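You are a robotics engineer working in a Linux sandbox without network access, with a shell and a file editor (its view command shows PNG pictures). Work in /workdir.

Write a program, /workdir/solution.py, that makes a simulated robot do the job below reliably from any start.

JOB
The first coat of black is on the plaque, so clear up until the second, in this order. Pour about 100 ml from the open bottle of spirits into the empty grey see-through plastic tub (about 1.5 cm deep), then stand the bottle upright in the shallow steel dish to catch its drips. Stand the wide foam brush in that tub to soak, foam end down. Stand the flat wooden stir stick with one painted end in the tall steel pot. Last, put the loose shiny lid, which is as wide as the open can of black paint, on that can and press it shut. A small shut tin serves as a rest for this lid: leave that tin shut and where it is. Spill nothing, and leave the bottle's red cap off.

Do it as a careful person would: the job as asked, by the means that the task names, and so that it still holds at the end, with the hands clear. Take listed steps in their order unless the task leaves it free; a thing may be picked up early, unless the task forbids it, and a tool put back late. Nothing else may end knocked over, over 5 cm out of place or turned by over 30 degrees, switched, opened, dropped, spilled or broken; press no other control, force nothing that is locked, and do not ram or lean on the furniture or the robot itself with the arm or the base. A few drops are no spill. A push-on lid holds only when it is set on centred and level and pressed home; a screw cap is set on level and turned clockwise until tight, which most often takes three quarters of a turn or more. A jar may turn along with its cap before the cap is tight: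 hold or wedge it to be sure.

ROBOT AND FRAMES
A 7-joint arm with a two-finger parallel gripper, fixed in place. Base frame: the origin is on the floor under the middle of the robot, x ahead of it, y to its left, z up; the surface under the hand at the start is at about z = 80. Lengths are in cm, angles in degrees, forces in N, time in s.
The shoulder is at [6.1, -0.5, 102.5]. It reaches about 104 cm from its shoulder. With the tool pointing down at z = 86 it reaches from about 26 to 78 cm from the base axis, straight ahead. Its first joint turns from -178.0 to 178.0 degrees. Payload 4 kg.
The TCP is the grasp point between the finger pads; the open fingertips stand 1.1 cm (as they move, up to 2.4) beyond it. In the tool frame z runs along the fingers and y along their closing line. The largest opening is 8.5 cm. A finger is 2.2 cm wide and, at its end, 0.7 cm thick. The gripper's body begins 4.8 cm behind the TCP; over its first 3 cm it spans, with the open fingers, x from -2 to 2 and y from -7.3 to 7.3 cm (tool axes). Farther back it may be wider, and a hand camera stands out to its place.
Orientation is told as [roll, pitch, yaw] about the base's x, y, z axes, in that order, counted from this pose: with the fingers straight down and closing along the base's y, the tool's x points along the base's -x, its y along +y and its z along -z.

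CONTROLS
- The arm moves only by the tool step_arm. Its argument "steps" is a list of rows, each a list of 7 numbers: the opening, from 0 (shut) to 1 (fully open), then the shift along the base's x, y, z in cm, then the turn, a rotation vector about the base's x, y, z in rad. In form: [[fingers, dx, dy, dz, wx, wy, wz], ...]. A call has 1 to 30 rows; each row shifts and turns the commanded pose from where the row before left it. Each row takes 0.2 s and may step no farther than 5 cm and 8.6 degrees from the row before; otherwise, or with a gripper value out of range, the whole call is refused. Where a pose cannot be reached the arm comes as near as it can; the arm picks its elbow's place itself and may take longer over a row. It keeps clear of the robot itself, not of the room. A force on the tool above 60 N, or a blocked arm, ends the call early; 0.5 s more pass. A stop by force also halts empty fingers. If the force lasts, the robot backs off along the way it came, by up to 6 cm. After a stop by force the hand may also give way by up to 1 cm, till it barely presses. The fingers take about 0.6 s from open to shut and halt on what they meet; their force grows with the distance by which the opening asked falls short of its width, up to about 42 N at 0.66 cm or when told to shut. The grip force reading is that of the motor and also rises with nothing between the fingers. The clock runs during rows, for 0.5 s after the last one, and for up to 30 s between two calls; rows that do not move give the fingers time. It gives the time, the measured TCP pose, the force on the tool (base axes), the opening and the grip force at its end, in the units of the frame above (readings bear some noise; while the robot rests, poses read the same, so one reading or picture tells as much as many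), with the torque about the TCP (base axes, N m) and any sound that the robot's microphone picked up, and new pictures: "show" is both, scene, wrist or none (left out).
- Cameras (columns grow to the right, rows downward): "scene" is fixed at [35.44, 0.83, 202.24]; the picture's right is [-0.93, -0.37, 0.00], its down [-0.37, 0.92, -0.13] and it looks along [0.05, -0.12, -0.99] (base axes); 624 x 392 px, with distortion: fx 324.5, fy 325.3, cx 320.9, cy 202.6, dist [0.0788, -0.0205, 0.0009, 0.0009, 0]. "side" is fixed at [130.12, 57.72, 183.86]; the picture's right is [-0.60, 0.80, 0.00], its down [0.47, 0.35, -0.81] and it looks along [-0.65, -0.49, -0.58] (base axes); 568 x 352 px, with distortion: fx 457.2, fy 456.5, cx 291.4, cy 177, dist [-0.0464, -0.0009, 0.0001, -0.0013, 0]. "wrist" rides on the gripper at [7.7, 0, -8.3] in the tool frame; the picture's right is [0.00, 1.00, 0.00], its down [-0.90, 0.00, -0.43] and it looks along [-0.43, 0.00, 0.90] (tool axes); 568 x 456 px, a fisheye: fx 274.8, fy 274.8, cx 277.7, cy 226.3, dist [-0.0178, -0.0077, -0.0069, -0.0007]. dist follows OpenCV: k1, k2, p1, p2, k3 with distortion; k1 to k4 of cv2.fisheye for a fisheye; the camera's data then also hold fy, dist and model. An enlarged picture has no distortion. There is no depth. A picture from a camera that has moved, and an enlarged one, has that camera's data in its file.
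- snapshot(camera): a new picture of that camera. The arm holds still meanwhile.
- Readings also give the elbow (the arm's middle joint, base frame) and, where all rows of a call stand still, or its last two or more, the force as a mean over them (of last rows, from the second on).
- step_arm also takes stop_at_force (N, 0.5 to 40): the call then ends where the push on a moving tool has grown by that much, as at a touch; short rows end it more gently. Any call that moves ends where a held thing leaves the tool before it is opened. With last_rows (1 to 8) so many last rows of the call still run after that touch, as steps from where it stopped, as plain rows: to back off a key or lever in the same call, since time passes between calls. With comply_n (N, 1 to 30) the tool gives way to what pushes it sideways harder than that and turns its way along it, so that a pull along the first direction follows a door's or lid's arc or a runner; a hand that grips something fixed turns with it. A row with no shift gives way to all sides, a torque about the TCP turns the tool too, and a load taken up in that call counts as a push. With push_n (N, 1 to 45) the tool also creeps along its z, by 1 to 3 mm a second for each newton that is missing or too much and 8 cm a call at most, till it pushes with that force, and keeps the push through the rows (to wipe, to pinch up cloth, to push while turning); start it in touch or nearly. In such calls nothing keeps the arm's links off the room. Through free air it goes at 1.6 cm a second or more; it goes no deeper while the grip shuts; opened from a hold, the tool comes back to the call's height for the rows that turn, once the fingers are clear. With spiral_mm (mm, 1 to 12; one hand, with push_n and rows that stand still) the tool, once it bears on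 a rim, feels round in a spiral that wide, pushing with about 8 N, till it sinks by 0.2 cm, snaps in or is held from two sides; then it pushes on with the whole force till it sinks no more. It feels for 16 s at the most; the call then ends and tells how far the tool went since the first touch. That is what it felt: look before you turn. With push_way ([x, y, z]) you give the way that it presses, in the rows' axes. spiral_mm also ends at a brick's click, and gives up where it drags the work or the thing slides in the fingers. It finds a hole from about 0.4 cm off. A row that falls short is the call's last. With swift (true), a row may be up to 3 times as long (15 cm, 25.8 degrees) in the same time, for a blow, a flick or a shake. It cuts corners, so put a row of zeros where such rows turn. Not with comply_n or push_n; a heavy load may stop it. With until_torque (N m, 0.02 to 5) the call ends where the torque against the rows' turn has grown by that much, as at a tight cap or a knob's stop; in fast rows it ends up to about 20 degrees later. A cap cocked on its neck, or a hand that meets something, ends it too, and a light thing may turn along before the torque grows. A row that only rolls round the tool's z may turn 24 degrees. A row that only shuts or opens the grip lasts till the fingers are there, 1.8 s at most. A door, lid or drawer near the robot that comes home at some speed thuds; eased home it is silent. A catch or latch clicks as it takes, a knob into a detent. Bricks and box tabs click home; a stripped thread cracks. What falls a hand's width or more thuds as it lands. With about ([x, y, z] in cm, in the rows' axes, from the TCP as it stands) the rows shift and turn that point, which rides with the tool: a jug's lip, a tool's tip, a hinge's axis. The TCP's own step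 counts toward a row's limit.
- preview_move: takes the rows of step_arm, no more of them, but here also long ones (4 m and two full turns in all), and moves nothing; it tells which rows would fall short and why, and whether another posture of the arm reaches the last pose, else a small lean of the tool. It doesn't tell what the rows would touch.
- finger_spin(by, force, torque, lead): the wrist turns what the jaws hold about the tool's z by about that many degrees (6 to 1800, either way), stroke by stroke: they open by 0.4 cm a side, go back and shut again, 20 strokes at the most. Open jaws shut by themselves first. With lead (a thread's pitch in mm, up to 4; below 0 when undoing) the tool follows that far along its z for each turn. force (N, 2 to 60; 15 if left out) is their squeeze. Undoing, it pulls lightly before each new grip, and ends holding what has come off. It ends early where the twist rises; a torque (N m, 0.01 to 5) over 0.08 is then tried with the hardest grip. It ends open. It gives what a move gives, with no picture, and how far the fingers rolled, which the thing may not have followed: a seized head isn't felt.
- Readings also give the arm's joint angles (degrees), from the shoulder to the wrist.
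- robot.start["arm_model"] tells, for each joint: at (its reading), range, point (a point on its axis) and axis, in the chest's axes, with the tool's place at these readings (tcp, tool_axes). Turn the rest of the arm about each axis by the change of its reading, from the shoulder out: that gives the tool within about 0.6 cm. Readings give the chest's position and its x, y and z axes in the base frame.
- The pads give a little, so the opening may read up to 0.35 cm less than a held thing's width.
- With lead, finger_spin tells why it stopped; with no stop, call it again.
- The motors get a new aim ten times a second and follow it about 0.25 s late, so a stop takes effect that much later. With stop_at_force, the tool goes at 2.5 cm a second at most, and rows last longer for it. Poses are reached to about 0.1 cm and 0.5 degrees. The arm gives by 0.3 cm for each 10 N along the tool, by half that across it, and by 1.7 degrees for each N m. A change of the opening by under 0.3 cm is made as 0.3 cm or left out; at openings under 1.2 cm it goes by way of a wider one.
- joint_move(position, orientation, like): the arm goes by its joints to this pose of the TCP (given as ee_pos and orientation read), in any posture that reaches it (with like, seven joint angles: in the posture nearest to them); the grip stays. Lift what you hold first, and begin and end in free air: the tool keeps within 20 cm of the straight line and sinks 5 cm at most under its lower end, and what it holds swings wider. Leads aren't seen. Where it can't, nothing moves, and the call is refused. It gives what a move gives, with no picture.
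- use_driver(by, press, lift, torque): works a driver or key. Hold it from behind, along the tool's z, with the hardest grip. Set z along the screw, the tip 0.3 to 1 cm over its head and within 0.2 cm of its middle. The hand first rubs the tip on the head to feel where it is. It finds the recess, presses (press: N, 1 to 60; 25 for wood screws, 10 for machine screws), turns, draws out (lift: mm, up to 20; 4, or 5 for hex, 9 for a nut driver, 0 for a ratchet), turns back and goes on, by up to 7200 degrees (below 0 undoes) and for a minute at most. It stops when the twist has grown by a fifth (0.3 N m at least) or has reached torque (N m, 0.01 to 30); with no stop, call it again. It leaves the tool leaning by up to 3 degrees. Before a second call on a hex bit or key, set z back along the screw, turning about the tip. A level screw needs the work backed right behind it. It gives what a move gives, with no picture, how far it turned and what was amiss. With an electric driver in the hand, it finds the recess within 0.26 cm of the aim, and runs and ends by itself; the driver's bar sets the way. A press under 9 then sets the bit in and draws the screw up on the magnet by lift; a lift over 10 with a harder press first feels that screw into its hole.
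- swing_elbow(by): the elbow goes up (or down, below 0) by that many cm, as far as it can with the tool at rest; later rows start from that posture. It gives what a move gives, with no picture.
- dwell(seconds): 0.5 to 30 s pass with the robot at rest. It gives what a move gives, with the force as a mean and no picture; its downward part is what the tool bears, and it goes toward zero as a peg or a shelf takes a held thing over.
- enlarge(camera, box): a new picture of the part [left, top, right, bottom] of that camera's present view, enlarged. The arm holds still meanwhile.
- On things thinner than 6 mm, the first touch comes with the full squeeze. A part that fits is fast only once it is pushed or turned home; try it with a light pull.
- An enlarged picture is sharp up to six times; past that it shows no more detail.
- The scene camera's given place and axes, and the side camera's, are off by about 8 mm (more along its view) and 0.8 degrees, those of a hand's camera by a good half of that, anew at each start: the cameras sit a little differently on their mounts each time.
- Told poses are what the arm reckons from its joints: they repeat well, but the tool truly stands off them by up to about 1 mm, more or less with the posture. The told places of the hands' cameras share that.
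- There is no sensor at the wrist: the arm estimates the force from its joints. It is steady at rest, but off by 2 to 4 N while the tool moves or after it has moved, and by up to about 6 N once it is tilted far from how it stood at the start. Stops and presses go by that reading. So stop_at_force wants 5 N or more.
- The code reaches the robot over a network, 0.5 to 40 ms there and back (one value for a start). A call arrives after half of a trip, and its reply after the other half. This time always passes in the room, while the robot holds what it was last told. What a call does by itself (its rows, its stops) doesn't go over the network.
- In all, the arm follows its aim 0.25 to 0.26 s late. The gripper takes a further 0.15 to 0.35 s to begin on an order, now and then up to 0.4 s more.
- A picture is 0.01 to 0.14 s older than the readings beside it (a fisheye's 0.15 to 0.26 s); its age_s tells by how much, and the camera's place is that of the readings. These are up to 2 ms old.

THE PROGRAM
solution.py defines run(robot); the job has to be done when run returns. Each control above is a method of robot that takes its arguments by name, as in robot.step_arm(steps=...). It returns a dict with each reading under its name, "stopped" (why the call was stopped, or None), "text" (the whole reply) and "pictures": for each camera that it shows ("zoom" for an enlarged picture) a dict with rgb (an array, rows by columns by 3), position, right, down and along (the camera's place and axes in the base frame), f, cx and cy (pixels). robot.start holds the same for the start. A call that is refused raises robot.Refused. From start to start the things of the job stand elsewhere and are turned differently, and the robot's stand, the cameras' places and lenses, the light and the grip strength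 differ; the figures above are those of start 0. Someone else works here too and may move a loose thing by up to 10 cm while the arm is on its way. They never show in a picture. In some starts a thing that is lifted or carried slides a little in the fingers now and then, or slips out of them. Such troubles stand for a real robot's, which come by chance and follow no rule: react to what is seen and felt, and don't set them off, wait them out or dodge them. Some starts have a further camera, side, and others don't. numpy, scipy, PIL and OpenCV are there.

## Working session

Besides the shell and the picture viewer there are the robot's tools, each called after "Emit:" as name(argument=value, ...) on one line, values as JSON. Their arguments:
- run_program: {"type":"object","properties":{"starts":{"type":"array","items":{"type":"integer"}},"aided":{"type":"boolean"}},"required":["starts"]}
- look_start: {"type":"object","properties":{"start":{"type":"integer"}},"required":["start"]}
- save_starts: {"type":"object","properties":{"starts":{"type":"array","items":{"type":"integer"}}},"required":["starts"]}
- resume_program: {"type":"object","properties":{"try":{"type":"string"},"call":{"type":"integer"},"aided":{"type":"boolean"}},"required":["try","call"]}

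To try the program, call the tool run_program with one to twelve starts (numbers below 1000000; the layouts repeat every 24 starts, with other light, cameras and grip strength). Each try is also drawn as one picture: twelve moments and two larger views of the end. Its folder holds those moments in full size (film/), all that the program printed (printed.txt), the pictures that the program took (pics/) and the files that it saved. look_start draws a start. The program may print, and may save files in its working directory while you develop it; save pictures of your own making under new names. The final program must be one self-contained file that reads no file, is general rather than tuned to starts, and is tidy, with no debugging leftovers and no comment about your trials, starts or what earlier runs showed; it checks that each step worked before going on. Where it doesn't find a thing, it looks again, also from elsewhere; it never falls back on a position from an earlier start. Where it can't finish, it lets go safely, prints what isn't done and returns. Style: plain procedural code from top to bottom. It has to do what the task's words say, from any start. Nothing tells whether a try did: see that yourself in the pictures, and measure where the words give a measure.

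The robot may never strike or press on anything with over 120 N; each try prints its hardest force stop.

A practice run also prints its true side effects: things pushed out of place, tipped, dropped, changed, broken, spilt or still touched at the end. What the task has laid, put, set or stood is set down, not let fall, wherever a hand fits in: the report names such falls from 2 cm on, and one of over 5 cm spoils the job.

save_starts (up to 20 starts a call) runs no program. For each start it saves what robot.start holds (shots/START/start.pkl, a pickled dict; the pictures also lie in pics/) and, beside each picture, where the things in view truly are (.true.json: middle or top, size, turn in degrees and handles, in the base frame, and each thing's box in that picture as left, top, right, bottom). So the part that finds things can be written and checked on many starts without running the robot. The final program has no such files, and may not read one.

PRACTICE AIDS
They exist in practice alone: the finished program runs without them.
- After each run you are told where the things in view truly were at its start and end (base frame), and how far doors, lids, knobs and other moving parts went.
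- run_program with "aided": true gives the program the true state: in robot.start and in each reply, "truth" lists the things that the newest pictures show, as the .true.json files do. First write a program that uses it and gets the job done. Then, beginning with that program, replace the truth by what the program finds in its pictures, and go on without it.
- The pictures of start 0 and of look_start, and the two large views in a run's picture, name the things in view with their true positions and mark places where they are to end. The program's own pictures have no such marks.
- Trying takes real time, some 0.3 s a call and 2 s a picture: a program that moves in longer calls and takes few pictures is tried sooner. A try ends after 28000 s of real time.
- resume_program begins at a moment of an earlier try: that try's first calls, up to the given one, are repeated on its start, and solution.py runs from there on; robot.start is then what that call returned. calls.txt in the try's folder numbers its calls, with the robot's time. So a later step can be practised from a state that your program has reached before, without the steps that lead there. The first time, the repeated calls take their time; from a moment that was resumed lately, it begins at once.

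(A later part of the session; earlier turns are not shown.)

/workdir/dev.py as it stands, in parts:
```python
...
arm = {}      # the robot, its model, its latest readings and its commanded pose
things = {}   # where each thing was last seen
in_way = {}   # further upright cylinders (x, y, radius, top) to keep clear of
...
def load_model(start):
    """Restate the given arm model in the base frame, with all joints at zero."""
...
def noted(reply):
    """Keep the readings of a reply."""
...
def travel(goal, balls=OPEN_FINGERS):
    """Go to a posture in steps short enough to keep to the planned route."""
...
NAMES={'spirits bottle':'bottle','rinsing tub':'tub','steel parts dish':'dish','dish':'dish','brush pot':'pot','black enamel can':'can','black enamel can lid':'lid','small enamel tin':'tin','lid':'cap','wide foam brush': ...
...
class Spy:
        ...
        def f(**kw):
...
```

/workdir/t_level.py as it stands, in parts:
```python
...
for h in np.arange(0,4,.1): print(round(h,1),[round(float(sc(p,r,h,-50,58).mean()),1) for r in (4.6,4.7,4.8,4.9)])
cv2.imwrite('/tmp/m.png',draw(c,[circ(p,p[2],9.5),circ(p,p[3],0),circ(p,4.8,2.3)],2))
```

Emit:
run_program(starts=[61,62,63,64,65,66,67,68,69,70,71,75], aided=true)

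```text
start 61: the program ran to its end; ended at 63 s after 43 calls; force stops 0; side effects: none; picture: runs/018_start61/film.png
truly, at the start (base frame, cm): spirits bottle middle [70.4, -11.9, 92.1], turned 44.0 degrees; rinsing tub middle [62.0, -36.7, 84.7], turned -90.0 degrees; dish top [50.1, 0.4, 80.4], turned -83.0 degrees; wide foam brush middle [42.0, -50.4, 80.8], turned -121.0 degrees; stir stick middle [48.8, -23.3, 80.2], turned -135.0 degrees; brush pot middle [16.4, -50.2, 85.2], turned 25.0 degrees; black enamel can middle [56.1, -59.0, 85.4], turned -138.0 degrees; black enamel can lid middle [26.9, -33.9, 87.9], turned -135.0 degrees; small enamel tin middle [26.9, -33.9, 83.5], turned -135.0 degrees
truly, at the end (base frame, cm): spirits bottle middle [70.4, -11.9, 92.1], turned 44.0 degrees; rinsing tub middle [62.0, -36.7, 84.7], turned -90.0 degrees; dish top [50.1, 0.4, 80.4], turned -83.0 degrees; wide foam brush middle [42.0, -50.4, 80.8], turned -121.0 degrees; stir stick middle [48.8, -23.3, 80.2], turned -135.0 degrees; brush pot middle [16.4, -50.2, 85.2], turned 25.0 degrees; black enamel can middle [56.1, -59.0, 85.4], turned -138.0 degrees; black enamel can lid middle [26.9, -33.9, 87.9], turned -135.0 degrees; small enamel tin middle [26.9, -33.9, 83.5], turned -135.0 degrees; wide foam brush head middle [37.8, -57.5, 81.1]; turntable tray middle [13.8, -75.8, 85.1], turned to -0.0 degrees (shut 0.0, open 360.0)
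truly, parts that move: turntable tray turns from 0 (shut) to 360 (open) degrees: -0 at the start, -0 to -0 on the way, -0 at the end

start 62: the program ran to its end; ended at 71 s after 44 calls; force stops 0; side effects: none; picture: runs/018_start62/film.png
truly, at the start (base frame, cm): spirits bottle middle [72.3, -20.7, 92.1], turned 38.0 degrees; rinsing tub middle [64.2, -34.2, 84.7], turned 36.0 degrees; dish top [59.9, 16.3, 80.4], turned -134.0 degrees; wide foam brush middle [38.2, -46.3, 80.8], turned 154.0 degrees; stir stick middle [51.6, -25.0, 80.2], turned -151.0 degrees; brush pot middle [11.5, -39.4, 85.2], turned 176.0 degrees; black enamel can middle [61.2, -61.1, 85.4], turned -120.0 degrees; black enamel can lid middle [26.9, -33.9, 87.9], turned -135.0 degrees; small enamel tin middle [26.9, -33.9, 83.5], turned -135.0 degrees; wide foam brush head middle [30.7, -42.7, 81.1]; lid middle [74.2, -3.5, 81.1], turned -135.0 degrees
truly, at the end (base frame, cm): spirits bottle middle [72.3, -20.7, 92.1], turned 38.0 degrees; rinsing tub middle [64.2, -34.2, 84.7], turned 36.0 degrees; dish top [59.9, 16.3, 80.4], turned -134.0 degrees; wide foam brush middle [38.2, -46.3, 80.8], turned 154.0 degrees; stir stick middle [51.6, -25.0, 80.2], turned -151.0 degrees; brush pot middle [11.5, -39.4, 85.2], turned 176.0 degrees; black enamel can middle [61.2, -61.1, 85.4], turned -120.0 degrees; black enamel can lid middle [26.9, -33.9, 87.9], turned -135.0 degrees; small enamel tin middle [26.9, -33.9, 83.5], turned -135.0 degrees; wide foam brush head middle [30.7, -42.7, 81.1]
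truly, parts that move: desk fan vanes turns from 0 (shut) to 180 (open) degrees: 0 at the start, 0 to 0 on the way, 0 at the end; turntable tray turns from 0 (shut) to 360 (open) degrees: -0 at the start, -0 to -0 on the way, -0 at the end

start 63: the program ran to its end; ended at 74 s after 43 calls; force stops 0; side effects: none; picture: runs/018_start63/film.png
truly, at the start (base frame, cm): spirits bottle middle [82.6, -8.0, 92.1], turned 179.0 degrees; rinsing tub middle [66.5, -18.8, 84.7], turned 158.0 degrees; dish top [60.7, 18.2, 80.4], turned -46.0 degrees; wide foam brush middle [44.0, -36.6, 80.8], turned 99.0 degrees; stir stick middle [48.0, -23.1, 80.2], turned -61.0 degrees; brush pot middle [5.3, -59.0, 85.2], turned -45.0 degrees; black enamel can middle [66.6, -60.2, 85.4], turned 119.0 degrees; black enamel can lid middle [30.4, -30.4, 87.9], turned -135.0 degrees; wide foam brush head middle [42.7, -28.4, 81.1]; small enamel tin middle [30.4, -30.4, 83.5], turned -135.0 degrees
truly, at the end (base frame, cm): spirits bottle middle [82.6, -8.0, 92.1], turned 179.0 degrees; rinsing tub middle [66.5, -18.8, 84.7], turned 158.0 degrees; dish top [60.7, 18.2, 80.4], turned -46.0 degrees; wide foam brush middle [44.0, -36.6, 80.8], turned 99.0 degrees; stir stick middle [48.0, -23.1, 80.2], turned -61.0 degrees; brush pot middle [5.3, -59.0, 85.2], turned -45.0 degrees; black enamel can middle [66.6, -60.2, 85.4], turned 119.0 degrees; black enamel can lid middle [30.4, -30.4, 87.9], turned -135.0 degrees; small enamel tin middle [30.4, -30.4, 83.5], turned -135.0 degrees; wide foam brush head middle [42.7, -28.4, 81.1]
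truly, parts that move: turntable tray turns from 0 (shut) to 360 (open) degrees: -0 at the start, -0 to -0 on the way, -0 at the end

start 64: the program ran to its end; ended at 74 s after 45 calls; force stops 0; side effects: none; picture: runs/018_start64/film.png
truly, at the start (base frame, cm): spirits bottle middle [72.6, -6.0, 92.1], turned 36.0 degrees; rinsing tub middle [59.8, -30.7, 84.7], turned -107.0 degrees; dish top [44.9, -9.8, 80.4], turned 63.0 degrees; wide foam brush middle [47.4, -42.4, 80.8], turned 125.0 degrees; stir stick middle [52.3, -19.8, 80.2], turned -135.0 degrees; brush pot middle [2.6, -38.4, 85.2], turned 179.0 degrees; black enamel can middle [63.9, -60.8, 85.4], turned -27.0 degrees; black enamel can lid middle [30.4, -30.4, 87.9], turned -135.0 degrees; small enamel tin middle [30.4, -30.4, 83.5], turned -135.0 degrees; wide foam brush head middle [42.7, -35.5, 81.1]
truly, at the end (base frame, cm): spirits bottle middle [72.6, -6.0, 92.1], turned 36.0 degrees; rinsing tub middle [59.8, -30.7, 84.7], turned -107.0 degrees; dish top [44.9, -9.8, 80.4], turned 63.0 degrees; wide foam brush middle [47.4, -42.4, 80.8], turned 125.0 degrees; stir stick middle [52.3, -19.8, 80.2], turned -135.0 degrees; brush pot middle [2.6, -38.4, 85.2], turned 179.0 degrees; black enamel can middle [63.9, -60.8, 85.4], turned -27.0 degrees; black enamel can lid middle [30.4, -30.4, 87.9], turned -135.0 degrees; small enamel tin middle [30.4, -30.4, 83.5], turned -135.0 degrees; wide foam brush head middle [42.7, -35.5, 81.1]; steel parts dish middle [44.9, -9.8, 82.0], turned 63.0 degrees; turntable tray middle [17.3, -72.3, 85.1], turned to -0.0 degrees (shut 0.0, open 360.0)
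truly, parts that move: turntable tray turns from 0 (shut) to 360 (open) degrees: -0 at the start, -0 to -0 on the way, -0 at the end

start 65: the program ran to its end; ended at 68 s after 44 calls; force stops 0; side effects: none; picture: runs/018_start65/film.png
truly, at the start (base frame, cm): spirits bottle middle [68.7, -18.2, 92.1], turned -60.0 degrees; rinsing tub middle [51.6, -35.1, 84.7], turned -23.0 degrees; dish top [54.9, -1.6, 80.4], turned 131.0 degrees; wide foam brush middle [44.7, -54.4, 80.8], turned -169.0 degrees; stir stick middle [45.3, -26.9, 80.2], turned -135.0 degrees; brush pot middle [0.8, -38.7, 85.2], turned -46.0 degrees; black enamel can middle [63.4, -63.8, 85.4], turned -146.0 degrees; steel parts dish middle [54.9, -1.6, 82.0], turned 131.0 degrees
truly, at the end (base frame, cm): spirits bottle middle [68.7, -18.2, 92.1], turned -60.0 degrees; rinsing tub middle [51.6, -35.1, 84.7], turned -23.0 degrees; dish top [54.9, -1.6, 80.4], turned 131.0 degrees; wide foam brush middle [44.7, -54.4, 80.8], turned -169.0 degrees; stir stick middle [45.3, -26.9, 80.2], turned -135.0 degrees; brush pot middle [0.8, -38.7, 85.2], turned -46.0 degrees; black enamel can middle [63.4, -63.8, 85.4], turned -146.0 degrees; black enamel can lid middle [23.3, -37.5, 87.9], turned -135.0 degrees; small enamel tin middle [23.3, -37.5, 83.5], turned -135.0 degrees; wide foam brush head middle [36.5, -55.9, 81.1]; steel parts dish middle [54.9, -1.6, 82.0], turned 131.0 degrees
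truly, parts that move: desk fan vanes turns from 0 (shut) to 180 (open) degrees: 0 at the start, 0 to 0 on the way, 0 at the end; desk fan speed dial turns from 0 (shut) to 120 (open) degrees: 0 at the start, 0 to 0 on the way, 0 at the end

start 66: the program ran to its end; ended at 76 s after 47 calls; force stops 0; side effects: none; picture: runs/018_start66/film.png
truly, at the start (base frame, cm): spirits bottle middle [47.7, 35.7, 92.1], turned -12.0 degrees; rinsing tub middle [55.0, 1.8, 84.7], turned 178.0 degrees; dish top [26.6, 13.1, 80.4], turned 22.0 degrees; wide foam brush middle [53.7, -24.9, 80.8], turned -114.0 degrees; stir stick middle [46.0, 13.0, 80.2], turned -90.0 degrees; brush pot middle [25.4, -27.0, 85.2], turned -156.0 degrees; black enamel can middle [72.3, -10.6, 85.4], turned 168.0 degrees; steel parts dish middle [26.6, 13.1, 82.0], turned 22.0 degrees; black enamel can lid middle [38.0, -10.0, 87.9], turned -90.0 degrees; small enamel tin middle [38.0, -10.0, 83.5], turned -90.0 degrees
truly, at the end (base frame, cm): spirits bottle middle [47.7, 35.7, 92.1], turned -12.0 degrees; rinsing tub middle [55.0, 1.8, 84.7], turned 178.0 degrees; dish top [26.6, 13.1, 80.4], turned 22.0 degrees; wide foam brush middle [53.7, -24.9, 80.8], turned -114.0 degrees; stir stick middle [46.0, 13.0, 80.2], turned -90.0 degrees; brush pot middle [25.4, -27.1, 85.2], turned -156.0 degrees; black enamel can middle [72.3, -10.6, 85.4], turned 168.0 degrees; black enamel can lid middle [38.0, -10.0, 87.9], turned -90.0 degrees; small enamel tin middle [38.0, -10.0, 83.5], turned -90.0 degrees; wide foam brush head middle [50.3, -32.5, 81.1]; steel parts dish middle [26.6, 13.1, 82.0], turned 22.0 degrees
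truly, parts that move: turntable tray turns from 0 (shut) to 360 (open) degrees: -0 at the start, -0 to -0 on the way, -0 at the end

start 67: the program ran to its end; ended at 76 s after 48 calls; force stops 0; side effects: none; picture: runs/018_start67/film.png
truly, at the start (base frame, cm): spirits bottle middle [62.2, -21.8, 92.1], turned -142.0 degrees; rinsing tub middle [44.1, -33.6, 84.7], turned 14.0 degrees; dish top [52.8, 4.6, 80.4], turned -110.0 degrees; wide foam brush middle [22.3, -47.6, 80.8], turned -81.0 degrees; stir stick middle [45.3, -19.8, 80.2], turned -135.0 degrees; brush pot middle [1.5, -43.1, 85.2], turned 149.0 degrees; black enamel can middle [64.2, -57.4, 85.4], turned -160.0 degrees; steel parts dish middle [52.8, 4.6, 82.0], turned -110.0 degrees; black enamel can lid middle [23.3, -30.4, 87.9], turned -135.0 degrees
truly, at the end (base frame, cm): spirits bottle middle [62.2, -21.8, 92.1], turned -142.0 degrees; rinsing tub middle [44.1, -33.6, 84.7], turned 14.0 degrees; dish top [52.8, 4.6, 80.4], turned -110.0 degrees; wide foam brush middle [22.3, -47.6, 80.8], turned -81.0 degrees; stir stick middle [45.3, -19.8, 80.2], turned -135.0 degrees; brush pot middle [1.5, -43.1, 85.2], turned 149.0 degrees; black enamel can middle [64.2, -57.4, 85.4], turned -160.0 degrees; black enamel can lid middle [23.3, -30.4, 87.9], turned -135.0 degrees; small enamel tin middle [23.3, -30.4, 83.5], turned -135.0 degrees; wide foam brush head middle [23.6, -55.9, 81.1]; turntable tray middle [10.3, -72.3, 85.1], turned to -0.0 degrees (shut 0.0, open 360.0)
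truly, parts that move: turntable tray turns from 0 (shut) to 360 (open) degrees: -0 at the start, -0 to -0 on the way, -0 at the end

start 68: the program ran to its end; ended at 68 s after 44 calls; force stops 0; side effects: none; picture: runs/018_start68/film.png
truly, at the start (base frame, cm): spirits bottle middle [62.3, 20.6, 92.1], turned 177.0 degrees; rinsing tub middle [61.6, 1.1, 84.7], turned 0.0 degrees; dish top [33.9, 33.9, 80.4], turned 135.0 degrees; wide foam brush middle [56.1, -24.8, 81.8], turned -41.0 degrees; stir stick middle [52.8, 22.3, 80.2], turned 88.0 degrees; brush pot middle [30.9, -40.2, 85.2], turned 109.0 degrees; black enamel can middle [75.7, -1.9, 85.4], turned 87.0 degrees; black enamel can lid middle [38.0, -10.0, 87.9], turned -90.0 degrees; small enamel tin middle [38.0, -10.0, 83.5], turned -90.0 degrees; steel parts dish middle [33.9, 33.9, 82.0], turned 135.0 degrees
truly, at the end (base frame, cm): spirits bottle middle [62.3, 20.6, 92.1], turned 177.0 degrees; rinsing tub middle [61.6, 1.1, 84.7], turned 0.0 degrees; dish top [33.9, 33.9, 80.4], turned 135.0 degrees; wide foam brush middle [56.1, -24.8, 81.8], turned -41.0 degrees; stir stick middle [52.8, 22.3, 80.2], turned 88.0 degrees; brush pot middle [30.9, -40.2, 85.2], turned 109.0 degrees; black enamel can middle [75.7, -1.9, 85.4], turned 87.0 degrees; black enamel can lid middle [38.0, -10.0, 87.9], turned -90.0 degrees; small enamel tin middle [38.0, -10.0, 83.5], turned -90.0 degrees; wide foam brush head middle [62.3, -30.2, 82.9]; turntable tray middle [58.3, -48.9, 85.1], turned to 0.1 degrees (shut 0.0, open 360.0)
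truly, parts that move: turntable tray turns from 0 (shut) to 360 (open) degrees: 0.1 at the start, 0.1 to 0.1 on the way, 0.1 at the end

start 69: the program ran to its end; ended at 68 s after 44 calls; force stops 0; side effects: none; picture: runs/018_start69/film.png
truly, at the start (base frame, cm): spirits bottle middle [65.1, 36.6, 92.1], turned 43.0 degrees; rinsing tub middle [61.1, 16.7, 84.7], turned 79.0 degrees; dish top [38.6, 38.2, 80.4], turned -133.0 degrees; wide foam brush middle [59.3, -6.9, 80.8], turned 60.0 degrees; stir stick middle [51.0, 18.0, 80.2], turned -90.0 degrees; brush pot middle [37.8, -45.9, 85.2], turned 32.0 degrees; black enamel can middle [81.7, 11.6, 85.4], turned 47.0 degrees; black enamel can lid middle [43.0, -5.0, 87.9], turned -90.0 degrees; small enamel tin middle [43.0, -5.0, 83.5], turned -90.0 degrees
truly, at the end (base frame, cm): spirits bottle middle [65.1, 36.6, 92.1], turned 43.0 degrees; rinsing tub middle [61.1, 16.7, 84.7], turned 79.0 degrees; dish top [38.6, 38.2, 80.4], turned -133.0 degrees; wide foam brush middle [59.3, -6.9, 80.8], turned 60.0 degrees; stir stick middle [51.0, 18.0, 80.2], turned -90.0 degrees; brush pot middle [37.8, -45.9, 85.2], turned 32.0 degrees; black enamel can middle [81.7, 11.6, 85.4], turned 47.0 degrees; black enamel can lid middle [43.0, -5.0, 87.9], turned -90.0 degrees; small enamel tin middle [43.0, -5.0, 83.5], turned -90.0 degrees; wide foam brush head middle [63.4, 0.3, 81.1]; steel parts dish middle [38.6, 38.2, 82.0], turned -133.0 degrees
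truly, parts that move: left table drawer slides from 0 (shut) to 320 (open) mm: 0 at the start, 0 to 0 on the way, 0 at the end; desk fan vanes turns from 0 (shut) to 180 (open) degrees: 0 at the start, 0 to 0 on the way, 0 at the end; turntable tray turns from 0 (shut) to 360 (open) degrees: -0 at the start, -0 to -0 on the way, -0 at the end

start 70: the program ran to its end; ended at 68 s after 42 calls; force stops 0; side effects: none; picture: runs/018_start70/film.png
truly, at the start (base frame, cm): spirits bottle middle [75.0, -7.9, 92.1], turned 49.0 degrees; rinsing tub middle [60.5, -24.0, 84.7], turned -9.0 degrees; dish top [62.2, 16.0, 80.4], turned -18.0 degrees; wide foam brush middle [51.5, -44.7, 80.8], turned -79.0 degrees; stir stick middle [56.3, -15.0, 80.2], turned 48.0 degrees; brush pot middle [0.7, -41.6, 85.2], turned -115.0 degrees; black enamel can middle [69.9, -53.2, 85.4], turned -99.0 degrees; black enamel can lid middle [26.9, -26.9, 87.9], turned -135.0 degrees; small enamel tin middle [26.9, -26.9, 83.5], turned -135.0 degrees; steel parts dish middle [62.2, 16.0, 82.0], turned -18.0 degrees; lid middle [74.2, 3.5, 81.1], turned -135.0 degrees
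truly, at the end (base frame, cm): spirits bottle middle [75.0, -7.9, 92.1], turned 49.0 degrees; rinsing tub middle [60.5, -24.0, 84.7], turned -9.0 degrees; dish top [62.2, 16.0, 80.4], turned -18.0 degrees; wide foam brush middle [51.5, -44.7, 80.8], turned -79.0 degrees; stir stick middle [56.3, -15.0, 80.2], turned 48.0 degrees; brush pot middle [0.7, -41.6, 85.2], turned -115.0 degrees; black enamel can middle [69.9, -53.2, 85.4], turned -99.0 degrees; black enamel can lid middle [26.9, -26.9, 87.9], turned -135.0 degrees; small enamel tin middle [26.9, -26.9, 83.5], turned -135.0 degrees

start 71: the program ran to its end; ended at 64 s after 41 calls; force stops 0; side effects: none; picture: runs/018_start71/film.png
truly, at the start (base frame, cm): spirits bottle middle [69.4, -16.0, 92.1], turned -23.0 degrees; rinsing tub middle [49.8, -34.9, 84.7], turned 124.0 degrees; dish top [58.3, 8.0, 80.4], turned 126.0 degrees; wide foam brush middle [31.9, -47.7, 80.8], turned 17.0 degrees; stir stick middle [44.7, -26.2, 80.2], turned 36.0 degrees; brush pot middle [9.3, -52.1, 85.2], turned 118.0 degrees; black enamel can middle [60.3, -47.0, 85.4], turned 120.0 degrees
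truly, at the end (base frame, cm): spirits bottle middle [69.4, -16.0, 92.1], turned -23.0 degrees; rinsing tub middle [49.8, -34.9, 84.7], turned 124.0 degrees; dish top [58.3, 8.0, 80.4], turned 126.0 degrees; wide foam brush middle [31.9, -47.7, 80.8], turned 17.0 degrees; stir stick middle [44.7, -26.2, 80.2], turned 36.0 degrees; brush pot middle [9.3, -52.1, 85.2], turned 118.0 degrees; black enamel can middle [60.3, -47.0, 85.4], turned 120.0 degrees; black enamel can lid middle [19.8, -33.9, 87.9], turned -135.0 degrees; small enamel tin middle [19.8, -33.9, 83.5], turned -135.0 degrees; wide foam brush head middle [39.9, -45.2, 81.1]
truly, parts that move: turntable tray turns from 0 (shut) to 360 (open) degrees: -0 at the start, -0 to -0 on the way, -0 at the end

start 75: the program ran to its end; ended at 74 s after 45 calls; force stops 0; side effects: none; picture: runs/018_start75/film.png
truly, at the start (base frame, cm): spirits bottle middle [67.9, -15.7, 92.1], turned -141.0 degrees; rinsing tub middle [61.2, -27.3, 84.7], turned 145.0 degrees; dish top [49.8, 3.4, 80.4], turned -31.0 degrees; wide foam brush middle [42.7, -41.5, 80.8], turned 4.0 degrees; stir stick middle [52.3, -19.8, 80.2], turned -135.0 degrees; brush pot middle [7.8, -33.9, 85.2], turned -28.0 degrees; black enamel can middle [63.3, -55.6, 85.4], turned -50.0 degrees; black enamel can lid middle [30.4, -30.4, 87.9], turned -135.0 degrees; small enamel tin middle [30.4, -30.4, 83.5], turned -135.0 degrees; wide foam brush head middle [51.1, -41.0, 81.1]
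truly, at the end (base frame, cm): spirits bottle middle [67.9, -15.7, 92.1], turned -141.0 degrees; rinsing tub middle [61.2, -27.3, 84.7], turned 145.0 degrees; dish top [49.8, 3.4, 80.4], turned -31.0 degrees; wide foam brush middle [42.7, -41.5, 80.8], turned 4.0 degrees; stir stick middle [52.3, -19.8, 80.2], turned -135.0 degrees; brush pot middle [7.8, -33.9, 85.2], turned -28.0 degrees; black enamel can middle [63.3, -55.6, 85.4], turned -50.0 degrees; black enamel can lid middle [30.4, -30.4, 87.9], turned -135.0 degrees; small enamel tin middle [30.4, -30.4, 83.5], turned -135.0 degrees; wide foam brush head middle [51.1, -41.0, 81.1]; steel parts dish middle [49.8, 3.4, 82.0], turned -31.0 degrees
truly, parts that move: turntable tray turns from 0 (shut) to 360 (open) degrees: -0 at the start, -0 to -0 on the way, -0 at the end
```

```bash
cd /workdir; grep -h REFUSED runs/018*/spy.txt | cut -c1-330; tail -n 3 runs/018*/out.txt | grep -v '^$' | tr '\n' ' '; cat > t_m.py <<'EOF'
import pickle,sys,cv2,numpy as np,glob
# t_m.py cols scale tag cam starts...
cols=int(sys.argv[1]); sc=float(sys.argv[2]); tags=sys.argv[3].split(','); cam=sys.argv[4]; ims=[]
for n in sys.argv[5:]:
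    for t,c,p,*_ in pickle.load(open(glob.glob(f'runs/01[78]_start{n}/meta.pkl')[0],'rb')):
        if c==cam and any(t.startswith(x) for x in tags):
            im=cv2.resize(np.ascontiguousarray(p['rgb'][:,:,::-1]),None,fx=sc,fy=sc,interpolation=cv2.INTER_AREA); cv2.putText(im,f'{n} {t}',(3,14),0,.45,(0,255,255),1); ims.append(im)
H=max(i.shape[0] for i in ims); W=max(i.shape[1] for i in ims)
ims=[np.pad(i,((0,H-i.shape[0]),(0,W-i.shape[1]),(0,0))) for i in ims]
while len(ims)%cols: ims.append(ims[0]*0)
cv2.imwrite('/tmp/m.png',np.vstack([np.hstack(ims[i:i+cols]) for i in range(0,len(ims),cols)]))
EOF
python3 t_m.py 3 1 start,survey wrist 61
```

```text
==> runs/018_start61/out.txt <== ==> runs/018_start62/out.txt <== ==> runs/018_start63/out.txt <== ==> runs/018_start64/out.txt <== ==> runs/018_start65/out.txt <== ==> runs/018_start66/out.txt <== ==> runs/018_start67/out.txt <== ==> runs/018_start68/out.txt <== ==> runs/018_start69/out.txt <== ==> runs/018_start70/out.txt <== ==> runs/018_start71/out.txt <== ==> runs/018_start75/out.txt <== 
```

View /tmp/m.png

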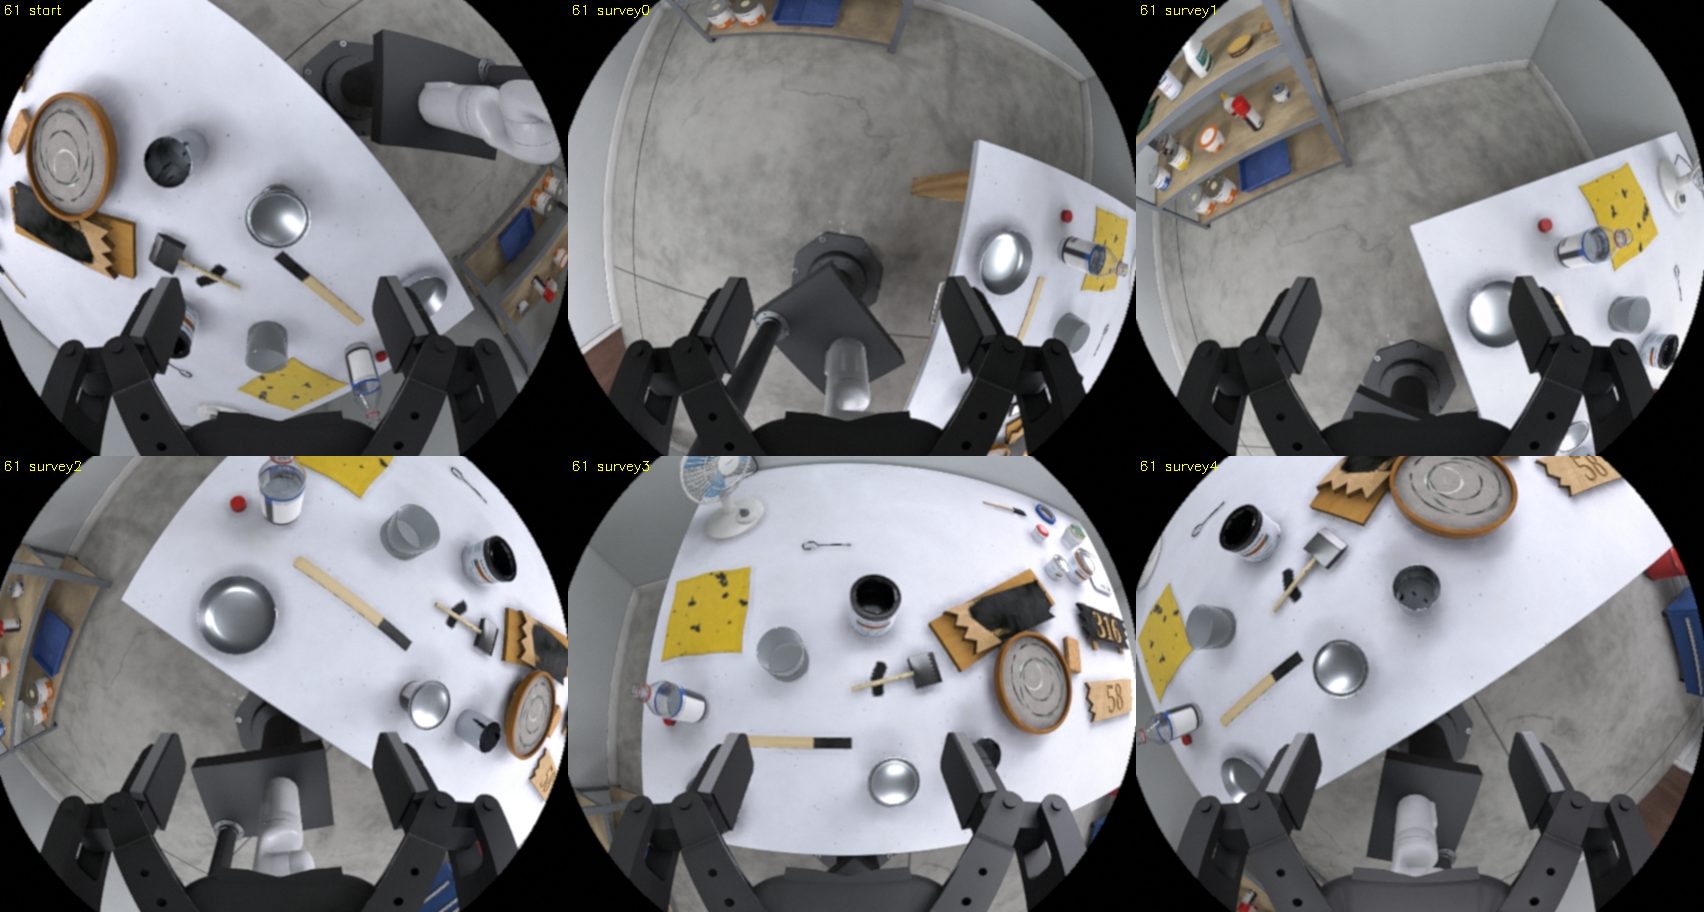

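```bash
cd /workdir
cat > t_data.py <<'EOF'
from dev import *
import glob
np.set_printoptions(suppress=True,precision=2,linewidth=170)
DATA={int(f.split('start')[1].split('/')[0]):f for f in sorted(glob.glob('runs/01[78]_start*/meta.pkl'))}
def load(n):
    M=pickle.load(open(DATA[n],'rb')); s=pickle.load(open(DATA[n].replace('meta','start'),'rb'))
    things.clear(); in_way.clear(); load_model(s); noted(s); arm['aim']=arm['pose']
    tr={}
    for m in M: tr.update(m[3])
    T={}
    for k,t in tr.items():
        if k in NAMES: T[NAMES[k]]=t
    return M,{k:np.array(t.get('centre') or t['top'])[:2] for k,t in T.items()},T
EOF
python3 - <<'EOF'
from t_data import *
for n in sorted(DATA):
    M,P,T=load(n); w=[m for m in M if m[1]=='wrist'][0]; p=w[2]; tcp,R=w[5]
    sc=[m for m in M if m[1]=='scene'][0][2]; sd=[m for m in M if m[1]=='side']
    print(n,R.T@(p['position']-tcp),R.T@np.array(p['along']),p['rgb'].shape[:2],round(p['f']),p.get('model'),'| scene',np.array(sc['position']).round(),np.array(sc['along']).round(1),sc['rgb'].shape[:2],round(sc['f']),sc.get('model'),'|',np.array(sd[0][2]['position']).round() if sd else '')
print(p.keys(),type(p['position']))
EOF
```

```text
48 [ 7.63 -0.14 -8.31] [-0.43  0.    0.9 ] (456, 568) 275 fisheye | scene [ 76.   6. 234.] [-0.3 -0.1 -1. ] (392, 624) 453 radial | [107.  13. 179.]
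50 [ 7.59  0.07 -8.32] [-0.43 -0.    0.9 ] (456, 568) 275 fisheye | scene [ 64.  46. 201.] [-0.1 -0.3 -0.9] (392, 624) 378 radial | [114. -31. 167.]
51 [ 7.66 -0.11 -8.32] [-0.43 -0.    0.9 ] (456, 568) 275 fisheye | scene [ 49. -10. 201.] [-0.1 -0.1 -1. ] (392, 624) 453 radial | [ 37. -96. 175.]
52 [ 7.65 -0.15 -8.33] [-0.43  0.    0.9 ] (456, 568) 275 fisheye | scene [ 51. -51. 202.] [-0.2  0.3 -1. ] (392, 624) 362 radial | [110. -67. 164.]
53 [ 7.76 -0.12 -8.33] [-0.43  0.    0.9 ] (456, 568) 275 fisheye | scene [ 60. -40. 202.] [-0.2  0.2 -1. ] (392, 624) 334 radial | [  41. -117.  153.]
54 [ 7.61  0.09 -8.29] [-0.43 -0.    0.9 ] (456, 568) 275 fisheye | scene [ 52. -22. 203.] [-0.2 -0.1 -1. ] (392, 624) 355 radial | [105. -68. 173.]
55 [ 7.57  0.1  -8.32] [-0.43  0.    0.9 ] (456, 568) 275 fisheye | scene [ 65. -17. 192.] [-0.4 -0.  -0.9] (392, 624) 348 radial | [  45. -107.  148.]
56 [ 7.74  0.16 -8.3 ] [-0.43 -0.    0.9 ] (456, 568) 275 fisheye | scene [ 71.  -6. 198.] [-0.4 -0.2 -0.9] (392, 624) 372 radial | [ 67. -89. 179.]
57 [ 7.57 -0.05 -8.32] [-0.43  0.    0.9 ] (456, 568) 275 fisheye | scene [ 39. -59. 231.] [-0.1  0.2 -1. ] (392, 624) 469 radial | [ 99.   2. 166.]
58 [ 7.72 -0.11 -8.32] [-0.43 -0.    0.9 ] (456, 568) 275 fisheye | scene [ 48.  -8. 205.] [-0.1  0.1 -1. ] (392, 624) 324 radial | [ 65.  65. 182.]
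59 [ 7.79 -0.1  -8.3 ] [-0.43  0.    0.9 ] (456, 568) 275 fisheye | scene [ 62. -15. 199.] [-0.3 -0.1 -0.9] (392, 624) 368 radial | [ 13. -79. 184.]
60 [ 7.6  -0.09 -8.3 ] [-0.43  0.    0.9 ] (456, 568) 275 fisheye | scene [ 26. -29. 198.] [ 0.1 -0.1 -1. ] (392, 624) 320 radial | [139. -53. 182.]
61 [ 7.61 -0.13 -8.31] [-0.43 -0.    0.9 ] (456, 568) 275 fisheye | scene [ 64. -14. 226.] [-0.2 -0.1 -1. ] (392, 624) 454 radial | [  51. -137.  168.]
62 [ 7.6   0.05 -8.32] [-0.43  0.    0.9 ] (456, 568) 275 fisheye | scene [ 82. -17. 198.] [-0.5 -0.  -0.9] (392, 624) 383 radial | [  74. -110.  151.]
63 [ 7.55  0.05 -8.32] [-0.43  0.    0.9 ] (456, 568) 275 fisheye | scene [ 40. -23. 208.] [-0.1  0.1 -1. ] (392, 624) 265 radial | [  98. -101.  159.]
64 [ 7.53  0.09 -8.3 ] [-0.43 -0.    0.9 ] (456, 568) 275 fisheye | scene [ 34. -58. 205.] [-0.1  0.3 -1. ] (392, 624) 294 radial | [101. -93. 214.]
65 [ 7.71 -0.14 -8.33] [-0.43 -0.    0.9 ] (456, 568) 275 fisheye | scene [ 73. -25. 201.] [-0.4 -0.  -0.9] (392, 624) 362 radial | [  41. -107.  175.]
66 [ 7.63 -0.16 -8.31] [-0.43  0.    0.9 ] (456, 568) 275 fisheye | scene [ 80. -15. 225.] [-0.3  0.1 -0.9] (392, 624) 471 radial | [ 84. -44. 173.]
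67 [ 7.6   0.   -8.32] [-0.43  0.    0.9 ] (456, 568) 275 fisheye | scene [ 70. -27. 202.] [-0.4  0.1 -0.9] (392, 624) 351 radial | [  61. -110.  167.]
68 [ 7.78  0.04 -8.32] [-0.43 -0.    0.9 ] (456, 568) 275 fisheye | scene [ 56.  16. 199.] [-0.3 -0.2 -0.9] (392, 624) 354 radial | [107.  47. 161.]
69 [ 7.64 -0.08 -8.3 ] [-0.43  0.    0.9 ] (456, 568) 275 fisheye | scene [ 76. -18. 204.] [-0.3  0.1 -0.9] (392, 624) 370 radial | [ 75.  79. 164.]
70 [ 7.63 -0.15 -8.33] [-0.43  0.    0.9 ] (456, 568) 275 fisheye | scene [ 76.  -6. 207.] [-0.4 -0.1 -0.9] (392, 624) 340 radial | [128.   0. 171.]
71 [ 7.61  0.08 -8.29] [-0.43 -0.    0.9 ] (456, 568) 275 fisheye | scene [ 68. -30. 231.] [-0.3  0.1 -1. ] (392, 624) 501 radial | [104. -28. 175.]
75 [ 7.71 -0.1  -8.3 ] [-0.43 -0.    0.9 ] (456, 568) 275 fisheye | scene [ 41. -35. 202.] [-0.1  0.1 -1. ] (392, 624) 306 radial | [ 88.  23. 175.]
dict_keys(['position', 'right', 'down', 'along', 'f', 'cx', 'cy', 'fy', 'dist', 'model', 'age_s', 'rgb']) <class 'numpy.ndarray'>
```

```bash
cd /workdir && ls && cat mk.sh && wc -l src/*.py
```

```text
core.py
dev.py
dump.py
dump2.py
mk.sh
mm.py
mont.py
pics
runs
shots
solution.py
src
start0
t_data.py
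t_level.py
t_m.py
t_plan.py
t_tr.py
why.py
cd /workdir; cat src/a_head.py src/b_arm.py $(ls src/c_*.py 2>/dev/null) src/d_bottle.py src/d_stand.py src/d_lid.py $(ls src/f_*.py 2>/dev/null) > core.py; cat core.py src/x_dev.py > dev.py
[ -n "$1" ] && cat dev.py $@ > solution.py; true
  118 src/a_head.py
  288 src/b_arm.py
   61 src/d_bottle.py
   44 src/d_lid.py
   83 src/d_stand.py
   19 src/e1.py
   27 src/e10.py
   29 src/e2.py
   14 src/e3.py
   33 src/e4.py
   23 src/e5.py
   30 src/e6.py
   18 src/e7.py
   22 src/e8.py
   19 src/e9.py
   96 src/x_base.py
   83 src/x_dev.py
 1007 total
```

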